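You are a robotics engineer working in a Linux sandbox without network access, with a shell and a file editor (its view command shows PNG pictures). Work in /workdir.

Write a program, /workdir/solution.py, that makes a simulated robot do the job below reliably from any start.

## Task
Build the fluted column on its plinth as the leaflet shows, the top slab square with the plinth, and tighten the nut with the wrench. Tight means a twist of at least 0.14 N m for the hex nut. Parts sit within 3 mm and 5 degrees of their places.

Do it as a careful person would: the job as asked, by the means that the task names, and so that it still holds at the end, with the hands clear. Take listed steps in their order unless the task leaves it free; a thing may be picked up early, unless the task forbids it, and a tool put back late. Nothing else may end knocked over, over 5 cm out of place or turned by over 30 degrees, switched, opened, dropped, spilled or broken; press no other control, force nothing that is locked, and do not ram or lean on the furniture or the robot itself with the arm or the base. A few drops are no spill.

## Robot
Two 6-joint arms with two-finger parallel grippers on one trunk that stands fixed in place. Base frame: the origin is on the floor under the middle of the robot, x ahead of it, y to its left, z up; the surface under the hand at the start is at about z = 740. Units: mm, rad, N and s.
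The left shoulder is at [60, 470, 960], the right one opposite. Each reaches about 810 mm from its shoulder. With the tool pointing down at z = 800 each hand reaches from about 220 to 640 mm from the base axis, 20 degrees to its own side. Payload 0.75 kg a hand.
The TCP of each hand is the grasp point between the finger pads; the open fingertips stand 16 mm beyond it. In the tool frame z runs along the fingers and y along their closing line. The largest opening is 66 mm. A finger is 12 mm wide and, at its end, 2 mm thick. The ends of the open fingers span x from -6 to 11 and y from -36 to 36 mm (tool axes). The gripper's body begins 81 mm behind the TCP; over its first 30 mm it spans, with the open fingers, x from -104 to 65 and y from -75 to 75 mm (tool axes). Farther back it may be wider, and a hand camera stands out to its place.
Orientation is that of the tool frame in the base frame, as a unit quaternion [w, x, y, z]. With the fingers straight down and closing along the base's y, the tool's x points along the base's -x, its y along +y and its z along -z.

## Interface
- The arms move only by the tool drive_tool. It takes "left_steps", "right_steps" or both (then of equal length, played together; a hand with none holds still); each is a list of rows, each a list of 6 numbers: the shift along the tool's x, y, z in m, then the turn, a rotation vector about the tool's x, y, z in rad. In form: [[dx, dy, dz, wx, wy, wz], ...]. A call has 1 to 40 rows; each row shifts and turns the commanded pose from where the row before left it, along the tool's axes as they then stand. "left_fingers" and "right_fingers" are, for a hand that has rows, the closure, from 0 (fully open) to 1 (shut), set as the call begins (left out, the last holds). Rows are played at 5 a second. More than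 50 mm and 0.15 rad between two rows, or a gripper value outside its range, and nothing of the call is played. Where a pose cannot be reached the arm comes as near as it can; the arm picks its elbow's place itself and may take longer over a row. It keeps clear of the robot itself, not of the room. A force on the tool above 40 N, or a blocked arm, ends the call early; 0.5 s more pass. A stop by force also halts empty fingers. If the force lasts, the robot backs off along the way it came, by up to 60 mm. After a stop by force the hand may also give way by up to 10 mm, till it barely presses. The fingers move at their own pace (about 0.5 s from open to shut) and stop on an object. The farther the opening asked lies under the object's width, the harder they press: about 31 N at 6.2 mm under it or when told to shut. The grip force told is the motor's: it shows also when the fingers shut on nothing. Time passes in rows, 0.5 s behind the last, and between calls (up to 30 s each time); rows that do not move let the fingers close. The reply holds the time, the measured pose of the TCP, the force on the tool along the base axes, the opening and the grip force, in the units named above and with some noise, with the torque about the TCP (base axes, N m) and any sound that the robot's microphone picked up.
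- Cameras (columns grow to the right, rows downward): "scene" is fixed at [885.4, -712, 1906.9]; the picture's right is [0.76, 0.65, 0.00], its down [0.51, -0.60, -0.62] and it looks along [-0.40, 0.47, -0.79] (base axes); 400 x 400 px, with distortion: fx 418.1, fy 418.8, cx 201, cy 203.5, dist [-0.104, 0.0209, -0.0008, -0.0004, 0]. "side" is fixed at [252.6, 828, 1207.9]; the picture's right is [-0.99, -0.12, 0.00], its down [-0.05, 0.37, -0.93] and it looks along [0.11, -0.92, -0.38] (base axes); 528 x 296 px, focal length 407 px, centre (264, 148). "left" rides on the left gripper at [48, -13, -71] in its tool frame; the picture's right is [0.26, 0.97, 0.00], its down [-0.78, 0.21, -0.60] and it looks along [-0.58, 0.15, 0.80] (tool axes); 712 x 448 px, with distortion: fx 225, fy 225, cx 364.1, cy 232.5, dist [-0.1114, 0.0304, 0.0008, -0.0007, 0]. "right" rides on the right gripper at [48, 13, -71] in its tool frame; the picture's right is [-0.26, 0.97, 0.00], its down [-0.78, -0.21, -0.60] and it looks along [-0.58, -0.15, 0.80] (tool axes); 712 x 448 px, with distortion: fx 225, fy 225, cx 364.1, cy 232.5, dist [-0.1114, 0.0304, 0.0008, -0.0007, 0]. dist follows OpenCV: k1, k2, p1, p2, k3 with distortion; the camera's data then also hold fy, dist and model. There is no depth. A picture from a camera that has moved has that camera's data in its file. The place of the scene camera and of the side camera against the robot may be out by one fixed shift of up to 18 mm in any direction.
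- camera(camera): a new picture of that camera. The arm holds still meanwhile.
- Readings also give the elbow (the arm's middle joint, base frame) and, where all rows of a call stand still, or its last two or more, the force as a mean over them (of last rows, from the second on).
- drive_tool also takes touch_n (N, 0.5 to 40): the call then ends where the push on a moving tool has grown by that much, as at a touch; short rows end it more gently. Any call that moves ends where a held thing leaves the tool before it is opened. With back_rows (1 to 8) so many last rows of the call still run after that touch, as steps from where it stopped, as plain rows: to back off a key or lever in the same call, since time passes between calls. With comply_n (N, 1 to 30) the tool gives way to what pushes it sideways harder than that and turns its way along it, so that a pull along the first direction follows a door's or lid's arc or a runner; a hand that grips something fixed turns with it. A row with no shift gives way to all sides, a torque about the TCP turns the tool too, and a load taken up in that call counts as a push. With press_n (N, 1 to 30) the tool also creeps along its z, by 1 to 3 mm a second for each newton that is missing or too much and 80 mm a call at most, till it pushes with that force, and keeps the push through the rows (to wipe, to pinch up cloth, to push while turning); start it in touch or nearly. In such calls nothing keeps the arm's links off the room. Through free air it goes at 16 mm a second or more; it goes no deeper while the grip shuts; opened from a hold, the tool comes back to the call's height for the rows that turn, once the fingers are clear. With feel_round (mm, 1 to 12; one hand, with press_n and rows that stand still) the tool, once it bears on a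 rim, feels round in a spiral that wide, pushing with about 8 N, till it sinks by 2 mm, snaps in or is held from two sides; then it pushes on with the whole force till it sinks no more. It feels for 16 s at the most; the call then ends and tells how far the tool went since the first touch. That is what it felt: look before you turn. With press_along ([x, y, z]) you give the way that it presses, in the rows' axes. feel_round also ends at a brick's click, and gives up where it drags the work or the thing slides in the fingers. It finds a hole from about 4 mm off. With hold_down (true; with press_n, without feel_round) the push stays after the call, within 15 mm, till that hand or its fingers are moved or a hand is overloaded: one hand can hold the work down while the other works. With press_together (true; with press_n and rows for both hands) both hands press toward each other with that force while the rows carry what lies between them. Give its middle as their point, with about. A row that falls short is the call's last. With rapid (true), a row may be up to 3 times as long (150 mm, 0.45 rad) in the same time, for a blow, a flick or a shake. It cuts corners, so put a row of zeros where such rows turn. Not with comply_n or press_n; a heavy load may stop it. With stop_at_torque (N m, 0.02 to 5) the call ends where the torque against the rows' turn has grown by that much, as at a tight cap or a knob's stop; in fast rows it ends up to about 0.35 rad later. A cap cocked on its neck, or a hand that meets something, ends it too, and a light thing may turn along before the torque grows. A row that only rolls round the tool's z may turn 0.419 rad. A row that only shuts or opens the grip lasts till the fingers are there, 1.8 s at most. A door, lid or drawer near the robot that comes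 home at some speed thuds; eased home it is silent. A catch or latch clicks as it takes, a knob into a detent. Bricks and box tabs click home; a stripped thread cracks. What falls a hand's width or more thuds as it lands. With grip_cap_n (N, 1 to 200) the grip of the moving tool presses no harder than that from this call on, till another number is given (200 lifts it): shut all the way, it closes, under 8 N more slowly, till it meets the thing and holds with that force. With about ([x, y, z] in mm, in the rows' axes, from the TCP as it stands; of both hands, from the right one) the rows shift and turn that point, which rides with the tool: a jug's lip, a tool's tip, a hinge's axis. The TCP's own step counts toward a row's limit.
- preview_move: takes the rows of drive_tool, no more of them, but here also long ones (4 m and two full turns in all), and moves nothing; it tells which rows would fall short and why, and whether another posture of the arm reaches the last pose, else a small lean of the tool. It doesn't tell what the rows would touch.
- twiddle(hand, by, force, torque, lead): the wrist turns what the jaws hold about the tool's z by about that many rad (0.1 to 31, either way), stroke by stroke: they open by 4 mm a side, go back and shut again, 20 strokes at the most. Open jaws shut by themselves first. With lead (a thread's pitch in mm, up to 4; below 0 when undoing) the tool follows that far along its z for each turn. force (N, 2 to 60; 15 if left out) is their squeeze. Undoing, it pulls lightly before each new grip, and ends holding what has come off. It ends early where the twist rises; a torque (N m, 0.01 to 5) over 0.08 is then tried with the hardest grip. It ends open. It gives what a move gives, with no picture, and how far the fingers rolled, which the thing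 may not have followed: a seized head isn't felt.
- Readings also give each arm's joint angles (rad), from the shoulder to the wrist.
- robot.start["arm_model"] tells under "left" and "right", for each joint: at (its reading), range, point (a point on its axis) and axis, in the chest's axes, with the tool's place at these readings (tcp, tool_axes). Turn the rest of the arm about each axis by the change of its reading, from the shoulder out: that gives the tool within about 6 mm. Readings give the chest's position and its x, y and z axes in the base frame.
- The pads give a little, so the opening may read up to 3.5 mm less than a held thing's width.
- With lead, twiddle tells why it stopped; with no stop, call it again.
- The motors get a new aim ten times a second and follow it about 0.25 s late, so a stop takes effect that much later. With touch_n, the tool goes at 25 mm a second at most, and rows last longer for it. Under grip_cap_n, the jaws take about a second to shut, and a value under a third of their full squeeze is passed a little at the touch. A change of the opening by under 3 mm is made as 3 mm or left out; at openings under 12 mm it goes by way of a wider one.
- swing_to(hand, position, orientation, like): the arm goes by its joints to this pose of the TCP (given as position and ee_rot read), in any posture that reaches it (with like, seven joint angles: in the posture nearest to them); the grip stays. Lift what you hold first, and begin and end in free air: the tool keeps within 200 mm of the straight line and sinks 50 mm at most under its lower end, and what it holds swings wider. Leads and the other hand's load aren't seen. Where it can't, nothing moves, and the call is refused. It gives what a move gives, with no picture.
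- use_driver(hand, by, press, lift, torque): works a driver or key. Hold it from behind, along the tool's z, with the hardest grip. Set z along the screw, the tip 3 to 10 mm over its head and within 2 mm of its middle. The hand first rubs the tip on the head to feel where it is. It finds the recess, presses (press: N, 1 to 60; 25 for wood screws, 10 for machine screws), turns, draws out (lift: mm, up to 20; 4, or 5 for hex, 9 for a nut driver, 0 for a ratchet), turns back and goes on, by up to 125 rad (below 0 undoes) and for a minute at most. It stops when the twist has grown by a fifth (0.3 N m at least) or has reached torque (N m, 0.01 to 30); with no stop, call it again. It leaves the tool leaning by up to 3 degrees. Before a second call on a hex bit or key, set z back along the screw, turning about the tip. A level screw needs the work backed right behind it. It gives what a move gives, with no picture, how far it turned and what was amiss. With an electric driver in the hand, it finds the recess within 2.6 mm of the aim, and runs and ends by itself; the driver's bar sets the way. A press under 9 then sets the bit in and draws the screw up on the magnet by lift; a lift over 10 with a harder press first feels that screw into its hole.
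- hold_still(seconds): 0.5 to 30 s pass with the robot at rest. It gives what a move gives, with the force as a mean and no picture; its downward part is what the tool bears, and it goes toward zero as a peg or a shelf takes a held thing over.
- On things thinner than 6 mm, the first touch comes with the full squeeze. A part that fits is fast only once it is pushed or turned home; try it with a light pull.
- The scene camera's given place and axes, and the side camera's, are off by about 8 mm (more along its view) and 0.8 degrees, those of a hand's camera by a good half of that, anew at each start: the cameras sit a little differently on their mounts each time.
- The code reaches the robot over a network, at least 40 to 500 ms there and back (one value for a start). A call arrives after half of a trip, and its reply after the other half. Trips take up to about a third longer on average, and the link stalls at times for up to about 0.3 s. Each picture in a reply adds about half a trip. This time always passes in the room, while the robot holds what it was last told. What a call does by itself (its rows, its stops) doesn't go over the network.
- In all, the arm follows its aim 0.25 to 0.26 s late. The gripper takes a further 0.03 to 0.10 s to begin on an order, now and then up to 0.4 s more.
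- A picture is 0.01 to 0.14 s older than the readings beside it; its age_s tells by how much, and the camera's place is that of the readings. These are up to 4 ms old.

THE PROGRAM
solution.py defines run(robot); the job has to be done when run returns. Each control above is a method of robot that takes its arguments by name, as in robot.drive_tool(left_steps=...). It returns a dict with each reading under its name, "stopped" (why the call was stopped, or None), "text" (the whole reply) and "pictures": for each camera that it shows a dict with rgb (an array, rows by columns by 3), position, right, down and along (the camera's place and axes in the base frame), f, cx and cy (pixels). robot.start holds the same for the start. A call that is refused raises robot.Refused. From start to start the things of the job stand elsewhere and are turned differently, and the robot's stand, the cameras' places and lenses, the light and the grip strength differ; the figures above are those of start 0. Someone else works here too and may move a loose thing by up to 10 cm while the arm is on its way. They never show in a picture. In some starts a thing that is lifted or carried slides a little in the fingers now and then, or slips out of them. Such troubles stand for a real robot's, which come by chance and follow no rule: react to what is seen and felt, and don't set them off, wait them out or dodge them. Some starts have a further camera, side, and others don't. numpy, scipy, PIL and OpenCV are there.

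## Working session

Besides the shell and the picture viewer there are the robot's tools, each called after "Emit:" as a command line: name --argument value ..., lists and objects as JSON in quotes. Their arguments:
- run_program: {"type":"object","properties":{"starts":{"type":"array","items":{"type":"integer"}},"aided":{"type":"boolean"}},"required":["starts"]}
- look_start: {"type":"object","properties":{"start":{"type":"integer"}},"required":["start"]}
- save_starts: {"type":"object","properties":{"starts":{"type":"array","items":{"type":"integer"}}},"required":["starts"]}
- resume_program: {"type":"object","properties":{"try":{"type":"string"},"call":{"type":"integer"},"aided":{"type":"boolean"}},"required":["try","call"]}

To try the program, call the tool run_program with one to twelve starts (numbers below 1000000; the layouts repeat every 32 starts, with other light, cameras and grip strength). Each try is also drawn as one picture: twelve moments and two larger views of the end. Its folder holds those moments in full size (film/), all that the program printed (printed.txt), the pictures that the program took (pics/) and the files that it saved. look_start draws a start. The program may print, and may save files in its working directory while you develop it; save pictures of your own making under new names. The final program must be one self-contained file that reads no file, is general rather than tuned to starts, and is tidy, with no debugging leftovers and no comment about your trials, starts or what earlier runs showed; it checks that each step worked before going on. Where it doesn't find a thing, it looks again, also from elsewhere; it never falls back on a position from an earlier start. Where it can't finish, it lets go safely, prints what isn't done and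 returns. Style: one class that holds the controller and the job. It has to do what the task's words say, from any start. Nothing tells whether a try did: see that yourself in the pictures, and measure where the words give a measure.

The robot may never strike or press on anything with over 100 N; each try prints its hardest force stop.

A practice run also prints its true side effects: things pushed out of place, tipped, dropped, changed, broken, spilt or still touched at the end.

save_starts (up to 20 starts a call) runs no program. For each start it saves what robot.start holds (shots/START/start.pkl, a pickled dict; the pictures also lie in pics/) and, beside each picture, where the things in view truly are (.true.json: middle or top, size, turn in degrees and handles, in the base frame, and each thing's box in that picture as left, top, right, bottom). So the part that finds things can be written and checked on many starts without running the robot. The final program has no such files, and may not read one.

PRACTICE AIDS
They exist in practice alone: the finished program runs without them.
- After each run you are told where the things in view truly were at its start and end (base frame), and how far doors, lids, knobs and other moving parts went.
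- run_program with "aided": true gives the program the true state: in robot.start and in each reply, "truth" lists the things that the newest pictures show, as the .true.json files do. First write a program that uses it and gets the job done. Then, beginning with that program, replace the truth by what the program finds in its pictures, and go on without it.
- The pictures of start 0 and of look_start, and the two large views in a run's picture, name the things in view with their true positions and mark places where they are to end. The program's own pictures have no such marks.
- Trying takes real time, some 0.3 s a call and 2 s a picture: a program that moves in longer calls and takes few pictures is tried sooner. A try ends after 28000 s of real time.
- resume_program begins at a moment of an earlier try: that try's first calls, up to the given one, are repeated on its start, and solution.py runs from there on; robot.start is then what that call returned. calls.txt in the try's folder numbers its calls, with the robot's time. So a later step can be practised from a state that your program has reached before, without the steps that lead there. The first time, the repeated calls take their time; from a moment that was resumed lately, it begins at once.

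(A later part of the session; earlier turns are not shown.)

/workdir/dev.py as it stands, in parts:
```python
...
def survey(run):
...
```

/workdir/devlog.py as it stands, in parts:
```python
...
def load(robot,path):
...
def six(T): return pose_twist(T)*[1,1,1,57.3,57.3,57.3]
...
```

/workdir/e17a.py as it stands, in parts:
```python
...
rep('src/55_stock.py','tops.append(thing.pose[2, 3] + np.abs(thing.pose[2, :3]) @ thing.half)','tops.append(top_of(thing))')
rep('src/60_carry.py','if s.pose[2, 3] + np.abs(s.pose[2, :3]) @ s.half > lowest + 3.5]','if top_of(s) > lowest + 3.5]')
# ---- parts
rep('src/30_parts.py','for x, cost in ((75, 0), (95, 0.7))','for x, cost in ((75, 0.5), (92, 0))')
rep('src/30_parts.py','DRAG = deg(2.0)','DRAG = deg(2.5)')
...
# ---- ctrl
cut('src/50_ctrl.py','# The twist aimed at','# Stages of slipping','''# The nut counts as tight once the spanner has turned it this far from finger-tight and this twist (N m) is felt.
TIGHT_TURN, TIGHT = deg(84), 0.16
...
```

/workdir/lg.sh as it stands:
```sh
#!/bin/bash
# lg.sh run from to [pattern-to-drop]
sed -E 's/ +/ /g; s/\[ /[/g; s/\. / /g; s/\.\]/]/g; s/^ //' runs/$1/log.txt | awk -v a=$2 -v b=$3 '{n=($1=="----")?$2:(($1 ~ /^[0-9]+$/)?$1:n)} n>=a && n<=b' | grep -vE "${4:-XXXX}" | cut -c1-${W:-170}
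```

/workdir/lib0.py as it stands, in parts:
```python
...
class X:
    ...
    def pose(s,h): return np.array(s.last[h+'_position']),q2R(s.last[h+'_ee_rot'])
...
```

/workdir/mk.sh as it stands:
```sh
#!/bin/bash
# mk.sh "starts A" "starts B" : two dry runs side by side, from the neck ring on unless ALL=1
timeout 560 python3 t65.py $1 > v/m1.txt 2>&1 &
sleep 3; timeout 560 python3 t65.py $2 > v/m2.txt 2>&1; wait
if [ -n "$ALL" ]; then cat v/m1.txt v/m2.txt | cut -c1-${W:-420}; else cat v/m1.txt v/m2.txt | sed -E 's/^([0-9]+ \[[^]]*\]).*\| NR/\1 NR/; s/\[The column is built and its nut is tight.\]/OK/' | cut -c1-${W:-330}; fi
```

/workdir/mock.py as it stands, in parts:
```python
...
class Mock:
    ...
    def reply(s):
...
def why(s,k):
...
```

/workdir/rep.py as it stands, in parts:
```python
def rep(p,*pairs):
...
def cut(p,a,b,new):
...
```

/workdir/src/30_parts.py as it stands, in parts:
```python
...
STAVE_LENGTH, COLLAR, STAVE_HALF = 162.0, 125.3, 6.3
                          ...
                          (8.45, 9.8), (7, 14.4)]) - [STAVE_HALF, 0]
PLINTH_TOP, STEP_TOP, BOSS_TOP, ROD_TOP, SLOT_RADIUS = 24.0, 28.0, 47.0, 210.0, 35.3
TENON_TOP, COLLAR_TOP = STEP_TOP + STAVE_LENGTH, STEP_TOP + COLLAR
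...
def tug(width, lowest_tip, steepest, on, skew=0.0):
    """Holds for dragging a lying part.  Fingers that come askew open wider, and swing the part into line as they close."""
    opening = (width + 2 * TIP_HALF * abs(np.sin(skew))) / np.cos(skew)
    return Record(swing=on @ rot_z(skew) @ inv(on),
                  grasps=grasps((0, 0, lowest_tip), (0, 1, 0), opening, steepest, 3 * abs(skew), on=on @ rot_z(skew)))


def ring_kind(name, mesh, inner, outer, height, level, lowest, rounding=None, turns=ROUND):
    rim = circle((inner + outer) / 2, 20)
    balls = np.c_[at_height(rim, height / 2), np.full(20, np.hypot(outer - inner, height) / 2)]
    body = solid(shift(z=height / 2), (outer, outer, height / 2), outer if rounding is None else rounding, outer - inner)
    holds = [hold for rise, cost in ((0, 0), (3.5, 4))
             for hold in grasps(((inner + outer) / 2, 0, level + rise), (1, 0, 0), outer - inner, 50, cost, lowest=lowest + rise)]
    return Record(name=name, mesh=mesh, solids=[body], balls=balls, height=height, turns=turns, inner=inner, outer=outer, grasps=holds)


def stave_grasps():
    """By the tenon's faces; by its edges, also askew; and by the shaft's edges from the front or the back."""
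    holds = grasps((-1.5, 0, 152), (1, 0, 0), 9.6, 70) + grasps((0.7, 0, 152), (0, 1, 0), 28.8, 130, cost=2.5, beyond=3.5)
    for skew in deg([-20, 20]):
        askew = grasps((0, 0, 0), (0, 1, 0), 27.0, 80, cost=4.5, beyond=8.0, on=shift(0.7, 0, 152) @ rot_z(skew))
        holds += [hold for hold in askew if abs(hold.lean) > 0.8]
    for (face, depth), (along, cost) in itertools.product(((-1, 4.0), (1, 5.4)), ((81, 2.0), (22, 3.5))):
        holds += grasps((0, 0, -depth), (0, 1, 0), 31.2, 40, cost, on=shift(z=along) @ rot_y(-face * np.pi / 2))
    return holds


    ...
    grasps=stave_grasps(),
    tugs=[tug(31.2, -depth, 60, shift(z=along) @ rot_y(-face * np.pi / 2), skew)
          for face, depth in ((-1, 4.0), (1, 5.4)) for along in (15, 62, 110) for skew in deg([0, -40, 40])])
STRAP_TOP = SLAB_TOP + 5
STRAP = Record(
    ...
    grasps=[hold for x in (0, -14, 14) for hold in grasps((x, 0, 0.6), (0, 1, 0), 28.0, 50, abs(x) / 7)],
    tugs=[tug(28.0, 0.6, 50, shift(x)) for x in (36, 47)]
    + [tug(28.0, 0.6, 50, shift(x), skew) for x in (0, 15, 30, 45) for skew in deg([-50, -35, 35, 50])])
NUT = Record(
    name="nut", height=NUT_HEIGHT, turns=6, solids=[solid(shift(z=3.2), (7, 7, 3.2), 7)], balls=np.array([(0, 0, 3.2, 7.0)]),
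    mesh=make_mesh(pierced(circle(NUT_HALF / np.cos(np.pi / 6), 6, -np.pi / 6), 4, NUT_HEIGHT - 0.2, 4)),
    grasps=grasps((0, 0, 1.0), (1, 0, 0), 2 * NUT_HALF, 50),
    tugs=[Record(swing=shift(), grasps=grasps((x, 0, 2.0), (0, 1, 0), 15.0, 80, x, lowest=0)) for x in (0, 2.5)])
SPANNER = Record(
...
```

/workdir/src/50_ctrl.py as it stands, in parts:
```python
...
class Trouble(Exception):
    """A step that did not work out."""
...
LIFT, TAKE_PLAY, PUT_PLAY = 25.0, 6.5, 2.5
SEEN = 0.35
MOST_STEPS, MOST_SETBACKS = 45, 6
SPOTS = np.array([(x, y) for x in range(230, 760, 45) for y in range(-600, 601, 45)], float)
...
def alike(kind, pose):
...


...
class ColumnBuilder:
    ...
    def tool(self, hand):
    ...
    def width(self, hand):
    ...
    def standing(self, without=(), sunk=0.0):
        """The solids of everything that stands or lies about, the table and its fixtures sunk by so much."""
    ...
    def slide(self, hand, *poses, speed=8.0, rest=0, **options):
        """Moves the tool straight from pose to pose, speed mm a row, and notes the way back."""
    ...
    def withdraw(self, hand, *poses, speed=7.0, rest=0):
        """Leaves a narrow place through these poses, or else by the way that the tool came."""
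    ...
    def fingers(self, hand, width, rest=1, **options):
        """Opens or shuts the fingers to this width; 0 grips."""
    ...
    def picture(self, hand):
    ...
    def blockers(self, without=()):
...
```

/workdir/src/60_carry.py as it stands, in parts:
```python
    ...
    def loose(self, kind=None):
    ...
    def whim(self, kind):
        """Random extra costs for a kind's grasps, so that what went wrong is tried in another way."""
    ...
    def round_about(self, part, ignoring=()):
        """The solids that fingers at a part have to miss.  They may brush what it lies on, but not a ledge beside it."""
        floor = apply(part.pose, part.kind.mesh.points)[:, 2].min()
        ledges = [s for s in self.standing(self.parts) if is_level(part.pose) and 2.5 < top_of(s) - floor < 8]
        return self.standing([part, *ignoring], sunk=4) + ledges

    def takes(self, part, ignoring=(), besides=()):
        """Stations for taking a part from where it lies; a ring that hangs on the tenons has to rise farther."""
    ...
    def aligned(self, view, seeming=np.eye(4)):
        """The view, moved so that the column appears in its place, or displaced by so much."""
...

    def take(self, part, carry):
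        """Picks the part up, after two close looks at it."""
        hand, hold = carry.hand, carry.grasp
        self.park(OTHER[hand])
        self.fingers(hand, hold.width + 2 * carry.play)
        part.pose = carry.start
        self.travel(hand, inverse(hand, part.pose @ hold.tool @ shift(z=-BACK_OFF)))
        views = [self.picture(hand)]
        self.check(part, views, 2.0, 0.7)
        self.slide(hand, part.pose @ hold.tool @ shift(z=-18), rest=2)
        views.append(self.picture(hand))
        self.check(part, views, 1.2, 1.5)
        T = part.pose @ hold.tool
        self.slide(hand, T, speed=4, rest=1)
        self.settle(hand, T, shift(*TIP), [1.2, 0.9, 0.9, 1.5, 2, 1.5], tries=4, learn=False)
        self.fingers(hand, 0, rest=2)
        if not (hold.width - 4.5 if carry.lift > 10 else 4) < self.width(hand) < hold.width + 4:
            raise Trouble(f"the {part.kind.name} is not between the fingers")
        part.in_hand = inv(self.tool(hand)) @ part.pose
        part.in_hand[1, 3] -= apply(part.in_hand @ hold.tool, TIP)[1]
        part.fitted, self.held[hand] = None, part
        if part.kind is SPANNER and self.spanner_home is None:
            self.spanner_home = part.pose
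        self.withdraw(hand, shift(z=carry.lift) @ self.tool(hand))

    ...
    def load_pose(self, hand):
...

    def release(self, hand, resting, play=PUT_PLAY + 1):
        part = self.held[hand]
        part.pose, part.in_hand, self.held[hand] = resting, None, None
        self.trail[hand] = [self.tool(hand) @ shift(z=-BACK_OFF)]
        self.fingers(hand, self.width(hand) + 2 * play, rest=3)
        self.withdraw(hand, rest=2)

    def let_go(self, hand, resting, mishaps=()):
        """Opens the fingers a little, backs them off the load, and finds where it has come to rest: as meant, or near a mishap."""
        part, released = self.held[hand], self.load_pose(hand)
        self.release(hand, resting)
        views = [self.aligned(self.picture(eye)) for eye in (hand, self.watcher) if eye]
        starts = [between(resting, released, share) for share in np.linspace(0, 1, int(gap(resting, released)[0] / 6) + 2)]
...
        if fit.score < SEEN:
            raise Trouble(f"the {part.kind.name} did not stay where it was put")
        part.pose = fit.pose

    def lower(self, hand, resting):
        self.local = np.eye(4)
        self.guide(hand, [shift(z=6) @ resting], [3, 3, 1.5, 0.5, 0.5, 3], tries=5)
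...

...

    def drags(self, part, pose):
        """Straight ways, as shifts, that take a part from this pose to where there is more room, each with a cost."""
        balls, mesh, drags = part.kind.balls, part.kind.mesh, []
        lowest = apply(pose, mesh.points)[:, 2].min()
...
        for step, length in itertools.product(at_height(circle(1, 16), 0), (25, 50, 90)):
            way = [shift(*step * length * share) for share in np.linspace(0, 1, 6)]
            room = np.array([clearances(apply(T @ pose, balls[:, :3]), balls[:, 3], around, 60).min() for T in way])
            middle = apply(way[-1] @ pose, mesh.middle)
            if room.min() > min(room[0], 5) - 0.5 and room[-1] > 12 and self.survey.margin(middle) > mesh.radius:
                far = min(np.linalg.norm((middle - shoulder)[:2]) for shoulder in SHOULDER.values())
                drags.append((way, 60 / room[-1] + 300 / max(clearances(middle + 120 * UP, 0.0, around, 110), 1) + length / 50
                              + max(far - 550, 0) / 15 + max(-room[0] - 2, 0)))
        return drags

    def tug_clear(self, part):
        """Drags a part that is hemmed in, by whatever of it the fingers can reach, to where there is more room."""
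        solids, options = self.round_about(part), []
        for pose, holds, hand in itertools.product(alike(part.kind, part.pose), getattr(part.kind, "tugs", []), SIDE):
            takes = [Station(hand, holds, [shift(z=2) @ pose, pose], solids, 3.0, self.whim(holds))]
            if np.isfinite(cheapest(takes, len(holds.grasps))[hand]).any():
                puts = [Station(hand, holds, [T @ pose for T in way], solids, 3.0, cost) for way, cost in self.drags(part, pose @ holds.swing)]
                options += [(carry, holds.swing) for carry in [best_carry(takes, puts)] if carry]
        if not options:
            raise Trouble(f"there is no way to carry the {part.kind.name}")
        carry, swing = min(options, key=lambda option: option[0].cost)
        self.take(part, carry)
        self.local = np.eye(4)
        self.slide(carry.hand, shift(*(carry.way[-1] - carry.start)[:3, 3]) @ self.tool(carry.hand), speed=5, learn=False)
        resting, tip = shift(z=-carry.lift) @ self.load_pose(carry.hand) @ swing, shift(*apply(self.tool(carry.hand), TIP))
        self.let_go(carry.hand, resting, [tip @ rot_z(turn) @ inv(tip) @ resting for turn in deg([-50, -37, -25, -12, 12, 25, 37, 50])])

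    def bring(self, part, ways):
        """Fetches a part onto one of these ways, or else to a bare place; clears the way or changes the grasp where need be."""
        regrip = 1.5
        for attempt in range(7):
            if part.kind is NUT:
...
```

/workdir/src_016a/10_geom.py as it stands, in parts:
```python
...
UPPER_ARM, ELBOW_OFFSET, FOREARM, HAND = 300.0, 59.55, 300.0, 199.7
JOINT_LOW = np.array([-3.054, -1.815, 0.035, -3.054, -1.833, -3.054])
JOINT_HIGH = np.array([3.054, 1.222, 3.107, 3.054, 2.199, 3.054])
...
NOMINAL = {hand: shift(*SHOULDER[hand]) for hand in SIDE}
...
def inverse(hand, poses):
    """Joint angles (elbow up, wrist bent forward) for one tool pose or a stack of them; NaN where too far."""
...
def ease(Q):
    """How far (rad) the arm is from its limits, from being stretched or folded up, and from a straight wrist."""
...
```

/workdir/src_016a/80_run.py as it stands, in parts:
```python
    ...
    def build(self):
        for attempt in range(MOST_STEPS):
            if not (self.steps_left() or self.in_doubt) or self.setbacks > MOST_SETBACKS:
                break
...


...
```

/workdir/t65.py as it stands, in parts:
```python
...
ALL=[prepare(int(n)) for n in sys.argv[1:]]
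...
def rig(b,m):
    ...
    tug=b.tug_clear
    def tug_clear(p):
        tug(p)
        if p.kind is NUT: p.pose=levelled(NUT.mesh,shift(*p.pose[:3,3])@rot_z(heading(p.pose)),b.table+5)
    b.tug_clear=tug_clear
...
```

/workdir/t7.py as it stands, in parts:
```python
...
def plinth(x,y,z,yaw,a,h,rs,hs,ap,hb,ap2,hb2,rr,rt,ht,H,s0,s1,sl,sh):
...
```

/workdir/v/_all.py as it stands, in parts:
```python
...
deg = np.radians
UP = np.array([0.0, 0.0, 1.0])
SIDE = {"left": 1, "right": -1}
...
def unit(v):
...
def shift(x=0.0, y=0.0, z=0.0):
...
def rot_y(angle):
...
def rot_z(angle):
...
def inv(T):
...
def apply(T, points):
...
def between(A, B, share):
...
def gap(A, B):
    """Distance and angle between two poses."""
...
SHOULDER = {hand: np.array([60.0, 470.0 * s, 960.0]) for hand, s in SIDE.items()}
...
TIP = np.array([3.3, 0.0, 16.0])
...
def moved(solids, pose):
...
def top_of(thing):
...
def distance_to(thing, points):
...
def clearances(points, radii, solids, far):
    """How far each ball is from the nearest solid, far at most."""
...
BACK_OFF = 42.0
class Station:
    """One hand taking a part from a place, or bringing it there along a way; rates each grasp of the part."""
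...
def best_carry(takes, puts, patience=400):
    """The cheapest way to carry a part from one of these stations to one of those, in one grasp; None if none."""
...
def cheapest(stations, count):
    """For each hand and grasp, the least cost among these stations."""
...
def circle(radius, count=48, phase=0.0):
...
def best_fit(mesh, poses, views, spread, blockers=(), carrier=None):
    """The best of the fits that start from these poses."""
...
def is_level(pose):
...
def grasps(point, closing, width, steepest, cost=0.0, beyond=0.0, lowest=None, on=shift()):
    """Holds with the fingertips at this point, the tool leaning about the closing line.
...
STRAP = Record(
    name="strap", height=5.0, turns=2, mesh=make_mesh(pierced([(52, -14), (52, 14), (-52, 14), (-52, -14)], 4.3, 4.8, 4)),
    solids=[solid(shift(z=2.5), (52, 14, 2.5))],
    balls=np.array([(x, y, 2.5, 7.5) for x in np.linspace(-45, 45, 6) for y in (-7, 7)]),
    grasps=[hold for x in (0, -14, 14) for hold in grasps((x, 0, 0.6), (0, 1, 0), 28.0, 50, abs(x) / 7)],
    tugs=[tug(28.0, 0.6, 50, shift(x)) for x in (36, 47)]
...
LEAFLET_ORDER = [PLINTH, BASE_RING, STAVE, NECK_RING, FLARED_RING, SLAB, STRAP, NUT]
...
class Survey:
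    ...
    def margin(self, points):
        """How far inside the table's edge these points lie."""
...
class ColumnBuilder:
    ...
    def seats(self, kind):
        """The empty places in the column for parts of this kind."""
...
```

```bash
cd /workdir && ./lg.sh 016_start155 0 2000 "check|gauge|guide|let_go.*r35|take stave" | cut -c1-200 | tail -50; ls runs/016_start155 runs/016_start155/film; python3 - <<'EOF'
import json,glob
L={}
for f in glob.glob('/workdir/shots/27/pics/*.true.json'):
    for t in json.load(open(f))['things']: L[t['name'],tuple(t['centre'])]=t
for t in L.values():
    if 'stave' not in t['name']: print(t['name'],t['centre'],t['yaw'],t['tilt'])
EOF
```

```text
435 736s let_go off [-0 -0.7 -1.3 -0.7 0.3 -0.7] TRUE [0 0 186] r0.0 az0 yaw 2.0 tilt 0
---- 435 736s cpu 45 next: ['fit the strap']
435 736s set_aside [] False
Looking again, because the strap is not between the fingers.
---- 447 758s cpu 46 next: ['fit the strap'] (in doubt)
451 768s free_hand left
452 770s free_hand right
still_there top slab score 0.63 n1227 likeness 0.91
517 884s take_stock 20 views fitted 13 missing [] | spanne[280, -13, 759] strap[579, 139, 742] nut[333, -96, 747]
517 884s set_aside [] False
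Looking again, because the strap is not between the fingers.
---- 527 905s cpu 53 next: ['fit the strap'] (in doubt)
531 913s free_hand left
532 914s free_hand right
still_there top slab score 0.64 n1233 likeness 0.88
596 1021s take_stock 20 views fitted 13 missing [] | spanne[280, -13, 759] strap[577, 153, 742] nut[333, -96, 747]
596 1021s set_aside [] False
Looking again, because the strap is not where it was expected.
---- 600 1032s cpu 60 next: ['fit the strap'] (in doubt)
603 1038s free_hand left
604 1039s free_hand right
still_there top slab score 0.60 n1261 likeness 0.88
668 1144s take_stock 20 views fitted 13 missing [] | spanne[280, -13, 759] strap[577, 153, 742] nut[332, -97, 747]
668 1144s set_aside [] False
Looking again, because the strap is not where it was expected.
---- 672 1155s cpu 65 next: ['fit the strap'] (in doubt)
675 1161s free_hand left
676 1162s free_hand right
still_there top slab score 0.61 n1186 likeness 0.90
740 1269s take_stock 20 views fitted 13 missing [] | spanne[280, -13, 759] strap[577, 153, 742] nut[333, -96, 747]
740 1269s set_aside [] False
Looking again, because the strap is not where it was expected.
---- 744 1281s cpu 72 next: ['fit the strap'] (in doubt)
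747 1287s free_hand left
748 1288s free_hand right
still_there top slab score 0.63 n1295 likeness 0.86
812 1396s take_stock 20 views fitted 13 missing [] | spanne[280, -13, 760] strap[577, 153, 742] nut[331, -97, 747]
812 1396s set_aside [] False
Looking again, because the strap is not where it was expected.
---- 816 1407s cpu 77 next: ['fit the strap'] (in doubt)
819 1413s free_hand left
820 1414s free_hand right
still_there top slab score 0.62 n1189 likeness 0.90
884 1522s take_stock 20 views fitted 13 missing ['nut'] | spanne[280, -13, 759] strap[577, 152, 742]
884 1522s set_aside [] False
Looking again, because the strap is not where it was expected.
891 1539s free_hand left
892 1540s free_hand right
Not done: fit the strap, fit the nut, run the nut down, tighten the nut.
END calls 892 t 1540 cpu 84 rss 344 left ['fit the strap', 'fit the nut']
runs/016_start155:
calls.txt
ck_0.pkl
ck_125.pkl
ck_148.pkl
ck_174.pkl
ck_199.pkl
ck_222.pkl
ck_247.pkl
ck_273.pkl
ck_303.pkl
ck_336.pkl
ck_366.pkl
ck_388.pkl
ck_412.pkl
ck_435.pkl
ck_447.pkl
ck_527.pkl
ck_600.pkl
ck_672.pkl
ck_744.pkl
ck_816.pkl
ck_95.pkl
film
film.png
log.txt
pics
printed.txt
shots.pkl
solution.py
track.pkl

runs/016_start155/film:
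00_0s.png
01_40s.png
02_99s.png
03_164s.png
04_231s.png
05_367s.png
06_515s.png
07_800s.png
08_943s.png
09_1108s.png
10_1372s.png
11_1540s.png
base ring [312.0, -209.0, 750.0] -72.0 0
thin neck ring [357.0, -423.0, 745.0] -172.0 0
flared ring [499.0, -327.0, 748.0] -5.0 0
square top slab [608.0, -486.0, 747.0] -17.0 0
steel strap [587.0, 144.0, 742.0] 88.0 0
hex nut [337.0, -93.0, 748.0] -81.0 0
spanner [285.0, -10.0, 759.0] -90.0 2
column plinth [465.0, -60.0, 845.0] -90.0 0
```

```bash
cd /workdir && cat > t101.py <<'EOF'
exec(open('t65.py').read().split("if __name__=='__main__':\n  for n")[0])
def built(b):
    """the column up to the slab"""
    for p in b.loose():
        if p.kind in LEAFLET_ORDER[1:6]: p.pose=p.fitted=b.seats(p.kind)[0]
for n,(b,m) in zip(sys.argv[1:],ALL):
    rig(b,m);built(b);p=b.loose(STRAP)[0];print(n,'strap',six(p.pose),'table',b.table,'plinth',b.plinth.pose[:3,3],[(f.kind.name,six(f.pose)[[0,1,5]].round()) for f in b.fixtures],[(q.kind.name,q.pose[:3,3].round()) for q in b.loose()])
    best=sorted((s.bound[k],i,k) for i,s in enumerate(b.takes(p)) for k in range(len(STRAP.grasps)))
    T=b.takes(p);rows=[(why(T[i],k),T[i].hand,np.degrees(STRAP.grasps[k].lean),k) for c,i,k in best if np.isfinite(c)]
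    for r in sorted(rows,key=lambda r:-float(r[0].split()[3]))[:6]: print(r)
EOF
python3 t101.py 13 27 11; ls runs | grep -E "start(13|45|77|109|141)$"; grep -h "take *strap" runs/*_start{45,109}/log.txt | cut -c1-140
```

```text
13 strap [350.   147.   740.    -0.    -0.   -99.01] table 740.0 plinth [465.  40. 740.] [('tool board', array([310.,  70.,   0.])), ('rack', array([435., 280.,   0.])), ('leaflet', array([ 732., -210.,    0.]))] [('strap', array([350., 147., 740.])), ('nut', array([331.,  16., 745.])), ('spanner', array([287.,  14., 755.]))]
('bound 0.8 room -1.7 step 1 ball [-2.07 21.66 15.    1.04] solid [310.  70. 740.] [ 45. 100.   5.]', 'left', np.float64(29.999999999999996), 38)
('bound 0.8 room -1.7 step 1 ball [-2.07 21.66 15.    1.04] solid [310.  70. 740.] [ 45. 100.   5.]', 'left', np.float64(29.999999999999996), 61)
('bound 0.8 room -1.8 step 1 ball [  8.55 -21.66  15.     1.04] solid [310.  70. 740.] [ 45. 100.   5.]', 'left', np.float64(-29.999999999999996), 27)
('bound 0.8 room -1.8 step 1 ball [  8.55 -21.66  15.     1.04] solid [310.  70. 740.] [ 45. 100.   5.]', 'left', np.float64(-29.999999999999996), 48)
('bound 0.7 room -2.2 step 1 ball [  8.55 -21.66  15.     1.04] solid [310.  70. 740.] [ 45. 100.   5.]', 'left', np.float64(-40.0), 25)
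('bound 0.7 room -2.2 step 1 ball [  8.55 -21.66  15.     1.04] solid [310.  70. 740.] [ 45. 100.   5.]', 'left', np.float64(-40.0), 46)
27 strap [587.   144.   740.     0.     0.    88.01] table 740.0 plinth [465. -60. 740.] [('tool board', array([310., -30.,   0.])), ('rack', array([435., 180.,   0.])), ('leaflet', array([ 732., -260.,    0.]))] [('strap', array([587., 144., 740.])), ('nut', array([337., -93., 745.])), ('spanner', array([287., -86., 755.]))]
('bound 2.7 room -6.4 step 1 ball [  1.87 -27.31  -7.     5.98] solid [435. 180. 736.] [126.  61.  30.]', 'left', np.float64(-29.999999999999996), 48)
('bound 2.7 room -6.4 step 1 ball [  1.87 -27.31  -7.     5.98] solid [435. 180. 736.] [126.  61.  30.]', 'left', np.float64(-29.999999999999996), 27)
('bound 3.5 room -6.5 step 1 ball [ 1.87 27.31 -7.    5.98] solid [435. 180. 736.] [126.  61.  30.]', 'left', np.float64(20.0), 59)
('bound 3.5 room -6.5 step 1 ball [ 1.87 27.31 -7.    5.98] solid [435. 180. 736.] [126.  61.  30.]', 'left', np.float64(20.0), 36)
('bound 3.9 room -6.6 step 1 ball [  1.87 -27.31  -7.     5.98] solid [435. 180. 736.] [126.  61.  30.]', 'left', np.float64(-20.0), 50)
('bound 3.9 room -6.6 step 1 ball [  1.87 -27.31  -7.     5.98] solid [435. 180. 736.] [126.  61.  30.]', 'left', np.float64(-20.0), 29)
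11 strap [585.   -41.   740.     0.     0.   124.01] table 740.0 plinth [465.  40. 740.] [('tool board', array([310.,  70.,   0.])), ('rack', array([435., 280.,   0.])), ('leaflet', array([ 732., -210.,    0.]))] [('strap', array([585., -41., 740.])), ('nut', array([343.,   6., 745.])), ('spanner', array([297.,  18., 755.]))]
('bound 4.3 room -49.2 step 3 ball [   0.     20.   -128.     43.76] solid [490.  65. 831.] [ 6.3  14.8  62.65]', 'left', np.float64(50.0), 65)
('bound 4.3 room -49.2 step 3 ball [   0.     20.   -128.     43.76] solid [490.  65. 831.] [ 6.3  14.8  62.65]', 'left', np.float64(50.0), 42)
('bound 4.7 room -50.0 step 3 ball [   0.    -20.   -128.     43.76] solid [490.  65. 831.] [ 6.3  14.8  62.65]', 'left', np.float64(-50.0), 44)
('bound 4.7 room -50.0 step 3 ball [   0.    -20.   -128.     43.76] solid [490.  65. 831.] [ 6.3  14.8  62.65]', 'left', np.float64(-50.0), 23)
005_start13
009_start45
010_start45
011_start45
015_start109
 548   835s take    strap left w28.0 lean -30 cost 2.7 width 27.5 at [352. 147. 753.]
```

```bash
cd /workdir && python3 - <<'EOF'
from rep import *
rep('src/60_carry.py','''        floor = apply(part.pose, part.kind.mesh.points)[:, 2].min()
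        ledges = [s for s in self.standing(self.parts) if is_level(part.pose) and 2.5 < top_of(s) - floor < 8]
''','''        floor, body = apply(part.pose, part.kind.mesh.points)[:, 2].min(), apply(part.pose, part.kind.balls[:, :3])
        ledges = [s for s in self.standing(self.parts) if 2.5 < top_of(s) - floor < 8 and is_level(part.pose) and distance_to(s, body).min() > 0]
''')
rep('src/30_parts.py','''    return Record(swing=on @ rot_z(skew) @ inv(on),
                  grasps=grasps((0, 0, lowest_tip), (0, 1, 0), opening, steepest, 3 * abs(skew), on=on @ rot_z(skew)))
''','''    return Record(swing=on @ rot_z(skew) @ inv(on), ahead=None,
                  grasps=grasps((0, 0, lowest_tip), (0, 1, 0), opening, steepest, 3 * abs(skew), on=on @ rot_z(skew)))


def shove(fork, lowest_tip, edge):
    """Places for the open fingers behind a lying part's edge, to push it along that pose's x."""
    return Record(swing=shift(), ahead=edge[:3, 0],
                  grasps=[hold for behind in (11, 18, 27) for hold in grasps((-behind, 0, lowest_tip), (0, 1, 0), fork, 50, 3 + behind / 10, on=edge)])
''')
rep('src/30_parts.py','''    tugs=[tug(31.2, -depth, 60, shift(z=along) @ rot_y(-face * np.pi / 2), skew)
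          for face, depth in ((-1, 4.0), (1, 5.4)) for along in (15, 62, 110) for skew in deg([0, -40, 40])])
''','''    tugs=[tug(31.2, -depth, 60, shift(z=along) @ lying, skew) for lying, depth in LYING for along in (15, 62, 110) for skew in deg([0, -40, 40])]
    + [shove(fork, -depth, shift(z=81) @ lying @ rot_z(way) @ shift(-reach)) for lying, depth in LYING
       for way, reach, fork in zip(deg([0, 90, 180, 270]), (81, 15.6) * 2, (8, 40) * 2)])
''')
rep('src/30_parts.py','''    for (face, depth), (along, cost) in itertools.product(((-1, 4.0), (1, 5.4)), ((81, 2.0), (22, 3.5))):
        holds += grasps((0, 0, -depth), (0, 1, 0), 31.2, 40, cost, on=shift(z=along) @ rot_y(-face * np.pi / 2))
''','''    for (lying, depth), (along, cost) in itertools.product(LYING, ((81, 2.0), (22, 3.5))):
        holds += grasps((0, 0, -depth), (0, 1, 0), 31.2, 40, cost, on=shift(z=along) @ lying)
''')
rep('src/30_parts.py','''PLINTH_TOP, STEP_TOP, BOSS_TOP''','''# Level axes of a stave that lies on its front or its back, and how far below its middle the fingertips go then.
LYING = [(rot_y(np.pi / 2), 4.0), (rot_y(-np.pi / 2), 5.4)]
PLINTH_TOP, STEP_TOP, BOSS_TOP''')
rep('src/30_parts.py','''    tugs=[tug(28.0, 0.6, 50, shift(x)) for x in (36, 47)]
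    + [tug(28.0, 0.6, 50, shift(x), skew) for x in (0, 15, 30, 45) for skew in deg([-50, -35, 35, 50])])
''','''    tugs=[tug(28.0, 0.6, 50, shift(x)) for x in (36, 47)]
    + [tug(28.0, 0.6, 50, shift(x), skew) for x in (0, 15, 30) for skew in deg([-50, -35, 35, 50])]
    + [shove(8, 0.4, shift(-52, y)) for y in (0, -3, 3)] + [shove(36, 0.4, rot_z(np.pi / 2) @ shift(-14))])
''')
rep('src/30_parts.py','tugs=[Record(swing=shift(), grasps=','tugs=[Record(swing=shift(), ahead=None, grasps=')
rep('src/60_carry.py','''    def take(self, part, carry):
        """Picks the part up, after two close looks at it."""
''','''    def reach_for(self, part, carry):
        """Brings the open fingers to the part, after two close looks at it."""
''')
rep('src/60_carry.py','''tries=4, learn=False)
        self.fingers(hand, 0, rest=2)
''','''tries=4, learn=False)

    def take(self, part, carry):
        hand, hold = carry.hand, carry.grasp
        self.reach_for(part, carry)
        self.fingers(hand, 0, rest=2)
''')
cut('src/60_carry.py','    def let_go(self','    def lower(self','''    def find_rest(self, hand, part, poses):
        """Finds where a part that the hand has just left has come to rest, near one of these poses."""
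        views = [self.aligned(self.picture(eye)) for eye in (hand, self.watcher) if eye]
        fit = best_fit(part.kind.mesh, poses, views, [1.2, 1.2, 1.5, 0.02, 0.02, 0.04], self.blockers([part]))
        if fit.score < SEEN:
            raise Trouble(f"the {part.kind.name} did not stay where it was put")
        part.pose = fit.pose

    def let_go(self, hand, resting, mishaps=()):
        """Opens the fingers a little, backs them off the load, and looks whether it rests as meant or has had a mishap."""
        part, released = self.held[hand], self.load_pose(hand)
        part.pose, part.in_hand, self.held[hand] = resting, None, None
        self.trail[hand] = [self.tool(hand) @ shift(z=-BACK_OFF)]
        self.fingers(hand, self.width(hand) + 2 * PUT_PLAY + 2, rest=3)
        self.withdraw(hand, rest=2)
        shares = np.linspace(0, 1, int(gap(resting, released)[0] / 6) + 2)
        self.find_rest(hand, part, [between(resting, released, share) for share in shares] + list(mishaps))

''')
cut('src/60_carry.py','    def release(self','    def find_rest(','')
cut('src/60_carry.py','    def drags(self','    def bring(self','''    def drags(self, part, pose, ahead):
        """Straight ways, as shifts, that take a part from this pose to where there is more room, each with a cost.

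        ahead: the one direction, in its own axes, in which it can be pushed; None if it is gripped."""
        balls, mesh, drags = part.kind.balls, part.kind.mesh, []
        lowest = apply(pose, mesh.points)[:, 2].min()
        around = [s for s in self.standing([part]) if top_of(s) > lowest + 3.5]
        steps, lengths = (circle(1, 16), (25, 50, 90)) if ahead is None else ([pose[:2, :3] @ ahead], (40, 70, 110, 150))
        for step, length in itertools.product(np.array(steps), lengths):
            way = [shift(*step * length * share) for share in np.linspace(0, 1, 6)]
            room = np.array([clearances(apply(T @ pose, balls[:, :3]), balls[:, 3], around, 60).min() for T in way])
            middle = apply(way[-1] @ pose, mesh.middle)
            if room.min() > min(room[0], 5) - 0.5 and room[-1] > 12 and self.survey.margin(middle) > mesh.radius:
                far = min(np.linalg.norm((middle - shoulder)[:2]) for shoulder in SHOULDER.values())
                drags.append((way, 60 / room[-1] + 300 / max(clearances(middle + 120 * UP, 0.0, around, 110), 1) + length / 50
                              + max(far - 550, 0) / 15 + max(-room[0] - 2, 0)))
        return drags

    def tug_clear(self, part):
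        """Drags or pushes a part that is hemmed in, by whatever of it the fingers can reach, to where there is more room."""
        solids, options = self.round_about(part), []
        for pose, holds, hand in itertools.product(alike(part.kind, part.pose), getattr(part.kind, "tugs", []), SIDE):
            itself = [] if holds.ahead is None else moved(part.kind.solids, pose)
            takes = [Station(hand, holds, [shift(z=2) @ pose, pose], solids + itself, 3.0, self.whim(holds))]
            if np.isfinite(cheapest(takes, len(holds.grasps))[hand]).any():
                puts = [Station(hand, holds, [T @ pose for T in way], solids, 3.0, cost)
                        for way, cost in self.drags(part, pose @ holds.swing, holds.ahead)]
                options += [(carry, holds) for carry in [best_carry(takes, puts)] if carry]
        if not options:
            raise Trouble(f"there is no way to carry the {part.kind.name}")
        carry, holds = min(options, key=lambda option: option[0].cost)
        hand, way = carry.hand, (carry.way[-1] - carry.start)[:3, 3]
        (self.take if holds.ahead is None else self.reach_for)(part, carry)
        self.slide(hand, shift(*way) @ self.tool(hand), speed=5, learn=False)
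        self.local, tip = np.eye(4), shift(*apply(self.tool(hand), TIP))
        swerves = [tip @ rot_z(turn) @ inv(tip) for turn in deg([0, -50, -37, -25, -12, 12, 25, 37, 50])]
        if holds.ahead is None:
            resting = shift(z=-carry.lift) @ self.load_pose(hand) @ holds.swing
            return self.let_go(hand, resting, [swerve @ resting for swerve in swerves])
        ends = [shift(*way - slack * unit(way)) @ part.pose for slack in (5, 14)]
        part.pose = ends[0]
        self.withdraw(hand, shift(*-6 * unit(way), ) @ self.tool(hand) @ shift(z=-BACK_OFF), rest=2)
        self.find_rest(hand, part, [swerve @ end for swerve in swerves for end in ends])

''')
rep('src/60_carry.py','shift(*-6 * unit(way), )','shift(*-6 * unit(way))')
rep('src/50_ctrl.py','MOST_STEPS, MOST_SETBACKS = 45, 6','MOST_STEPS, MOST_SETBACKS, MOST_SECONDS = 45, 6, 3000')
rep('src/80_run.py','or self.setbacks > MOST_SETBACKS:','or self.setbacks > MOST_SETBACKS or self.reply["t"] > MOST_SECONDS:')
rep('t65.py',"    def tug_clear(p):\n        tug(p)\n","    def tug_clear(p):\n        a=p.pose;tug(p);b.log.append('TUG%s>%s'%(six(a)[[0,1,5]].round(),six(p.pose)[[0,1,5]].round()))\n")
EOF
grep -n "release" src/*.py devlog.py | head; ./mk.sh "13 27 11" "20 22 19 15"
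```

```text
src/60_carry.py:261:        part, released = self.held[hand], self.load_pose(hand)
src/60_carry.py:266:        shares = np.linspace(0, 1, int(gap(resting, released)[0] / 6) + 2)
src/60_carry.py:267:        self.find_rest(hand, part, [between(resting, released, share) for share in shares] + list(mishaps))
13 [465.  40.] NRr-40(4.1) <186,39,121> FRr-40(3.5) <184,50,126> SLr-40(3.4) <164,31,173> [Looking again, because there is no way to carry the strap.] [stock] [Looking again, because there is no way to carry the strap.] [Not done: fit the strap, fit the nut, run the nut down, tighten the nut.] calls 289 t 485 cpu 24
27 [465. -60.] NRr-20(3.3) <189,38,134> FRr-20(2.7) <214,37,130> SLr-30(3.0) <164,31,172> STl+30(60.5) TUG[587. 144.  88.]>[647. 168. -42.] STl-40(5.2) <179,33,142> NUr-20(4.5) <175,33,168> sweep 60 lean -30 SPr+0(4.7) <179,34,164> (+26>-28:52) (+35>-1:85) OK calls 409 t 696 cpu 20
11 [465.  40.] NRr-40(4.1) <180,39,134> FRr-40(3.5) <187,47,117> SLr-40(3.4) <166,37,157> STr-50(18.9) TUG[585. -41. 124.]>[ 538. -126.   74.] STr-50(3.7) <160,37,136> NUl-20(6.7) <182,29,75> sweep 120 lean -40 SPl-10(4.3) <173,39,76> (-2>-32:28) (+31>-32:88) OK calls 482 t 816 cpu 31
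20 [ 465. -110.] NRr-20(3.2) <193,28,70> FRr-10(2.6) <206,27,118> SLr-20(2.7) <183,25,87> STr-40(9.2) TUG[ 453. -205.    1.]>[ 453. -255. -179.] STr+10(2.9) <195,15,44> NUr-20(3.0) <175,33,168> sweep 180 lean 0 SPr+10(4.1) <200,30,178> (+30>-60:87) OK calls 392 t 666 cpu 20
22 [515.  40.] NRr-40(4.4) <183,43,117> FRr-40(4.1) <193,40,127> SLr-50(4.6) <166,37,157> STl-30(4.3) <183,31,137> NUl-30(9.3) <174,20,79> sweep 60 lean -50 SPl-20(4.7) <164,43,79> (-5>-35:28) (+27>-35:88) OK calls 427 t 690 cpu 19
19 [515. -10.] NRr-30(3.9) <205,38,123> FRr-30(3.7) <210,38,126> SLr-40(3.3) <190,42,81> STl-50(7.1) <171,32,111> NUr-30(13.3) TUG[390. -12. -91.]>[372. -30. -91.] NUr-40(5.3) <172,24,138> sweep 60 lean -40 SPl-30(5.0) <164,43,79> (-2>-32:27) (+31>-32:87) OK calls 429 t 705 cpu 22
15 [465. -10.] NRr-30(3.7) <168,49,149> FRr-30(3.2) <184,50,124> SLr-40(3.3) <183,25,87> STl-30(5.3) <184,24,143> NUr-30(12.3) TUG[343. -14. -89.]>[361. -32.  91.] NUl-30(6.0) <171,20,76> sweep 60 lean -30 SPl-20(4.6) <167,44,70> (+1>-29:28) (+34>-29:88) OK calls 433 t 701 cpu 20
```

```bash
cd /workdir && cat > t102.py <<'EOF'
exec(open('t101.py').read().split("for n,(b,m) in zip")[0])
for n,(b,m) in zip(sys.argv[1:],ALL):
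    rig(b,m);built(b);p=b.loose(STRAP)[0];solids=b.round_about(p)
    for pose,(i,holds),hand in itertools.product(alike(p.kind,p.pose),enumerate(p.kind.tugs),SIDE):
        if holds.ahead is None: continue
        s=Station(hand,holds,[shift(z=2)@pose,pose],solids+moved(p.kind.solids,pose),3.0)
        rows=[(why(s,k),np.degrees(holds.grasps[k].lean).round(),k//22) for k in np.nonzero(np.isfinite(s.bound))[0]]
        if rows:
            D=b.drags(p,pose,holds.ahead);print(hand,i,'ahead',(pose[:3,:3]@holds.ahead).round(1),'drags',[(round(np.linalg.norm(w[-1][:3,3])),round(c,1)) for w,c in D])
            for r in sorted(rows,key=lambda r:-float(r[0].split()[3]))[:2]: print('   ',r)
            for w,c in D:
                put=Station(hand,holds,[T@pose for T in w],solids,3.0,c);cr=best_carry([s],[put]);print('      carry',cr and round(cr.cost,1),cr and np.degrees(cr.grasp.lean).round())
EOF
python3 t102.py 27
```

```text
left 17 ahead [-1.  0.  0.] drags []
    ('bound 2.0 room 4.5 step 1 ball [  8.55 -22.16  15.     1.04] solid [450.   0. 686.] [ 900. 1100.   50.]', np.float64(-30.0), np.int64(1))
    ('bound 5.4 room 4.5 step 1 ball [  8.55 -22.16  15.     1.04] solid [450.   0. 686.] [ 900. 1100.   50.]', np.float64(-20.0), np.int64(1))
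left 14 ahead [-0. -1.  0.] drags [(110, np.float64(16.4)), (150, np.float64(18.8))]
    ('bound 2.1 room 4.5 step 1 ball [ 8.55  8.16 15.    1.04] solid [450.   0. 686.] [ 900. 1100.   50.]', np.float64(-20.0), np.int64(0))
    ('bound 2.0 room 4.5 step 1 ball [ 8.55  8.16 15.    1.04] solid [450.   0. 686.] [ 900. 1100.   50.]', np.float64(-20.0), np.int64(1))
      carry None None
      carry None None
left 15 ahead [-0. -1.  0.] drags [(110, np.float64(16.4)), (150, np.float64(18.8))]
    ('bound 2.2 room 4.3 step 1 ball [  1.12 -16.9  -19.     8.67] solid [435. 180. 736.] [126.  61.  30.]', np.float64(-50.0), np.int64(2))
    ('bound 1.7 room 4.1 step 1 ball [ 11.78 -16.9  -19.     8.67] solid [435. 180. 736.] [126.  61.  30.]', np.float64(-30.0), np.int64(2))
      carry None None
      carry None None
left 16 ahead [-0. -1.  0.] drags [(110, np.float64(16.4)), (150, np.float64(18.8))]
    ('bound 2.1 room 4.5 step 1 ball [ 8.55  8.16 15.    1.04] solid [450.   0. 686.] [ 900. 1100.   50.]', np.float64(-40.0), np.int64(0))
    ('bound 2.0 room 4.5 step 1 ball [ 8.55  8.16 15.    1.04] solid [450.   0. 686.] [ 900. 1100.   50.]', np.float64(-30.0), np.int64(0))
      carry None None
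      carry None None
left 17 ahead [ 1. -0.  0.] drags [(40, np.float64(11.7)), (70, np.float64(13.9)), (110, np.float64(17.1)), (150, np.float64(20.3))]
    ('bound 2.1 room -10.9 step 1 ball [ 9.78 25.5   2.    3.96] solid [435. 180. 736.] [126.  61.  30.]', np.float64(-10.0), np.int64(0))
    ('bound 1.9 room -12.6 step 1 ball [ -4.93 -25.5    2.     3.96] solid [435. 180. 736.] [126.  61.  30.]', np.float64(10.0), np.int64(0))
      carry None None
      carry None None
      carry None None
      carry None None
```

```bash
cd /workdir && cat > t103.py <<'EOF'
from dev import *
print(HAND,SHOULDER,NOMINAL['left'][:3,3],JOINT_LOW,JOINT_HIGH)
H=STRAP.tugs[14];P=shift(587,144,740)@rot_z(deg(88))
for h in H.grasps[:22:2]:
    T=P@h.tool;w=apply(T,(0,0,-HAND));q=inverse('left',T);print(np.degrees(h.lean).round(),apply(T,TIP).round(),w.round(),np.linalg.norm(w-SHOULDER['left']).round(),q,ease(q))
EOF
python3 t103.py; grep -n "def ease" -A12 src/10_geom.py
```

```text
199.7 {'left': array([ 60., 470., 960.]), 'right': array([  60., -470.,  960.])} [ 60. 470. 960.] [-3.05 -1.81  0.04 -3.05 -1.83 -3.05] [3.05 1.22 3.11 3.05 2.2  3.05]
-50.0 [585.  81. 745.] [590. 244. 886.] 581.0 [ 0.4   1.22  0.77  0.98  1.03 -1.69] -0.0477969506246478
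-40.0 [585.  81. 744.] [590. 217. 911.] 589.0 [ 0.45  1.22  0.67  0.74  1.06 -1.47] -0.05020557317714221
-30.0 [585.  81. 743.] [588. 186. 932.] 601.0 [ 0.49  1.29  0.46  0.5   1.19 -1.26] -0.11967851440703044
-20.0 [585.  81. 742.] [587. 152. 946.] 616.0 [0.54  nan  nan  nan  nan  nan] -1.0
-10.0 [585.  81. 741.] [586. 115. 954.] 634.0 [0.59  nan  nan  nan  nan  nan] -1.0
0.0 [585.  81. 740.] [585.  78. 956.] 655.0 [0.64  nan  nan  nan  nan  nan] -1.0
10.0 [585.  81. 741.] [583.  40. 953.] 677.0 [0.69  nan  nan  nan  nan  nan] -1.0
20.0 [585.  81. 742.] [582.   4. 944.] 700.0 [0.73  nan  nan  nan  nan  nan] -1.0
30.0 [585.  81. 743.] [581. -30. 928.] 722.0 [0.76  nan  nan  nan  nan  nan] -1.0
40.0 [585.  81. 744.] [580. -60. 907.] 744.0 [0.8 nan nan nan nan nan] -1.0
50.0 [585.  81. 745.] [579. -86. 881.] 765.0 [0.82  nan  nan  nan  nan  nan] -1.0
173:def ease(Q):
174-    """How far (rad) the arm is from its limits, from being stretched or folded up, and from a straight wrist."""
175-    spare = np.minimum(Q - JOINT_LOW, JOINT_HIGH - Q).min(-1) - 0.05
176-    posture = np.minimum(np.minimum(Q[..., 2] - 0.46, MOST_FOLDED - Q[..., 2] + Q[..., 1]), Q[..., 4] - 0.17)
177-    return np.nan_to_num(np.minimum(spare, posture), nan=-1.0)
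178-
179-
180:def ease_along(Q):
181-    """The least ease along ways of joint angles (last but one axis); -1 where the wrist would have to jump."""
182-    jump = np.nan_to_num(np.abs(np.diff(Q, axis=-2))).max((-1, -2), initial=0)
183-    return np.where(jump > 0.9, -1.0, ease(Q).min(-1))
184-
185-
186-# ---------------------------------------------------------------- the hand cameras
187-
188-class View:
189-    """A hand camera's picture, with both arms' motor angles and openings at that time."""
190-
191-    def __init__(self, hand, picture, joints, widths, errors):
192-        self.hand, self.joints, self.widths = hand, joints, widths
```

```bash
cd /workdir && python3 - <<'EOF'
from rep import *
rep('src/30_parts.py','swing=on @ rot_z(skew) @ inv(on), ahead=None,','swing=on @ rot_z(skew) @ inv(on), lift=2.0,')
rep('src/30_parts.py','swing=shift(), ahead=None, grasps=','swing=shift(), lift=2.0, grasps=')
cut('src/30_parts.py','def shove(','def ring_kind(','''def press(top):
    """Holds for dragging a lying part by pressing the fingertips on it, just under this pose."""
    return Record(swing=shift(), lift=-4.0,
                  grasps=[hold for yaw in deg(np.arange(0, 180, 30)) for hold in grasps((0, 0, 1.5), (0, 1, 0), 6.0, 50, 4.0, on=top @ rot_z(yaw))])


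''')
rep('src/30_parts.py','''    + [shove(fork, -depth, shift(z=81) @ lying @ rot_z(way) @ shift(-reach)) for lying, depth in LYING
       for way, reach, fork in zip(deg([0, 90, 180, 270]), (81, 15.6) * 2, (8, 40) * 2)])
''','''    + [press(shift(z=along) @ lying @ shift(z=STAVE_HALF)) for lying, depth in LYING for along in (30, 78, 115)])
''')
rep('src/30_parts.py','''    + [shove(8, 0.4, shift(-52, y)) for y in (0, -3, 3)] + [shove(36, 0.4, rot_z(np.pi / 2) @ shift(-14))])
''','''    + [press(shift(x, 0, 4.8)) for x in (0, 30)])
''')
rep('src/60_carry.py','''    def reach_for(self, part, carry):
        """Brings the open fingers to the part, after two close looks at it."""
''','''    def take(self, part, carry):
        """Picks the part up after two close looks at it; with a lift below zero, the fingers only press on it."""
''')
rep('src/60_carry.py','''tries=4, learn=False)

    def take(self, part, carry):
        hand, hold = carry.hand, carry.grasp
        self.reach_for(part, carry)
        self.fingers(hand, 0, rest=2)
        if not (hold.width - 4.5 if carry.lift > 10 else 4) < self.width(hand) < hold.width + 4:
            raise Trouble(f"the {part.kind.name} is not between the fingers")
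''','''tries=4, learn=False)
        if carry.lift > 0:
            self.fingers(hand, 0, rest=2)
            if not (hold.width - 4.5 if carry.lift > 10 else 4) < self.width(hand) < hold.width + 4:
                raise Trouble(f"the {part.kind.name} is not between the fingers")
''')
cut('src/60_carry.py','    def find_rest(self','    def lower(self','''    def let_go(self, hand, resting, mishaps=()):
        """Opens the fingers a little, backs them off the load, and finds where it has come to rest: as meant, or near a mishap."""
        part, released = self.held[hand], self.load_pose(hand)
        part.pose, part.in_hand, self.held[hand] = resting, None, None
        self.trail[hand] = [self.tool(hand) @ shift(z=-BACK_OFF)]
        self.fingers(hand, self.width(hand) + 2 * PUT_PLAY + 2, rest=3)
        self.withdraw(hand, rest=2)
        views = [self.aligned(self.picture(eye)) for eye in (hand, self.watcher) if eye]
        starts = [between(resting, released, share) for share in np.linspace(0, 1, int(gap(resting, released)[0] / 6) + 2)]
        fit = best_fit(part.kind.mesh, starts + list(mishaps), views, [1.2, 1.2, 1.5, 0.02, 0.02, 0.04], self.blockers([part]))
        if fit.score < SEEN:
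            raise Trouble(f"the {part.kind.name} did not stay where it was put")
        part.pose = fit.pose

''')
cut('src/60_carry.py','    def drags(self','    def bring(self','''    def drags(self, part, pose):
        """Straight ways, as shifts, that take a part from this pose to where there is more room, each with a cost."""
        balls, mesh, drags = part.kind.balls, part.kind.mesh, []
        lowest = apply(pose, mesh.points)[:, 2].min()
        around = [s for s in self.standing([part]) if top_of(s) > lowest + 3.5]
        for step, length in itertools.product(circle(1, 16), (25, 50, 90, 140)):
            way = [shift(*step * length * share) for share in np.linspace(0, 1, 6)]
            room = np.array([clearances(apply(T @ pose, balls[:, :3]), balls[:, 3], around, 60).min() for T in way])
            middle = apply(way[-1] @ pose, mesh.middle)
            if room.min() > min(room[0], 5) - 0.5 and room[-1] > 12 and self.survey.margin(middle) > mesh.radius:
                far = min(np.linalg.norm((middle - shoulder)[:2]) for shoulder in SHOULDER.values())
                drags.append((way, 60 / room[-1] + 300 / max(clearances(middle + 120 * UP, 0.0, around, 110), 1) + length / 50
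                              + max(far - 550, 0) / 15 + max(-room[0] - 2, 0)))
        return drags

    def tug_clear(self, part):
        """Drags a part that is hemmed in, by whatever of it the fingers can reach, to where there is more room."""
        solids, options = self.round_about(part), []
        for pose, holds, hand in itertools.product(alike(part.kind, part.pose), getattr(part.kind, "tugs", []), SIDE):
            takes = [Station(hand, holds, [shift(z=holds.lift) @ pose, pose], solids, 3.0, self.whim(holds))]
            if np.isfinite(cheapest(takes, len(holds.grasps))[hand]).any():
                puts = [Station(hand, holds, [T @ pose for T in way], solids, 3.0, cost) for way, cost in self.drags(part, pose @ holds.swing)]
                options += [(carry, holds.swing) for carry in [best_carry(takes, puts)] if carry]
        if not options:
            raise Trouble(f"there is no way to carry the {part.kind.name}")
        carry, swing = min(options, key=lambda option: option[0].cost)
        self.take(part, carry)
        hand, start = carry.hand, part.pose
        self.slide(hand, shift(*(carry.way[-1] - carry.start)[:3, 3]) @ shift(z=carry.lift) @ start @ inv(part.in_hand), speed=5, rest=2, learn=False)
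        self.local = np.eye(4)
        gone, tip = (self.load_pose(hand) - start)[:2, 3], shift(*apply(self.tool(hand), TIP))
        resting = shift(*gone) @ start @ swing
        self.let_go(hand, resting, [tip @ rot_z(turn) @ inv(tip) @ resting for turn in deg([-50, -37, -25, -12, 12, 25, 37, 50])]
                    + [shift(*-gone * share) @ resting for share in np.linspace(0, 1, 12)])

''')
EOF
./mk.sh "27 11" "20 19 15"
```

```text
27 [465. -60.] NRr-20(3.3) <189,38,134> FRr-20(2.7) <214,37,130> SLr-30(3.0) <164,31,172> STl-20(19.2) TUG[587. 144.  88.]>[621. 227.  88.] STl-40(9.4) <179,33,142> NUr-20(4.5) <175,33,168> sweep 60 lean -30 SPr+0(4.7) <179,34,164> (+26>-28:52) (+35>-1:85) OK calls 408 t 692 cpu 21
11 [465.  40.] NRr-40(4.1) <180,39,134> FRr-40(3.5) <187,47,117> SLr-40(3.4) <166,37,157> STr-50(16.2) TUG[585. -41. 124.]>[ 531. -170.  124.] ST*r+0(8.0) STr-50(3.4) <161,40,146> NUl-20(6.7) <181,29,75> sweep 120 lean -40 SPl-10(4.3) <175,39,84> (-2>-32:28) (+31>-32:88) OK calls 498 t 850 cpu 34
20 [ 465. -110.] NRr-20(3.2) <193,28,70> FRr-10(2.6) <206,27,118> SLr-20(2.7) <183,25,87> STr-40(9.2) TUG[ 453. -205.    1.]>[ 453. -255. -179.] STr+10(2.9) <195,15,44> NUr-20(3.0) <175,33,168> sweep 180 lean 0 SPr+10(4.1) <200,30,178> (+30>-60:88) OK calls 392 t 666 cpu 21
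19 [515. -10.] NRr-30(3.9) <205,38,123> FRr-30(3.7) <210,38,126> SLr-40(3.3) <190,42,81> STl-50(7.1) <171,32,111> NUr-50(11.7) TUG[390. -12. -91.]>[ 390. -152.  -91.] NUr-40(4.9) <172,24,138> sweep 60 lean -40 SPl-30(5.0) <164,43,79> (-2>-32:27) (+31>-32:87) OK calls 429 t 712 cpu 21
15 [465. -10.] NRr-30(3.7) <168,49,149> FRr-30(3.2) <184,50,124> SLr-40(3.3) <183,25,87> STl-30(5.3) <184,24,143> NUr-50(11.7) TUG[343. -14. -89.]>[ 289. -143.   91.] NUr-30(4.6) <167,35,143> sweep 60 lean -30 SPl-20(4.6) <140,31,115> (+1>-29:27) (+34>-29:87) OK calls 433 t 707 cpu 20
```

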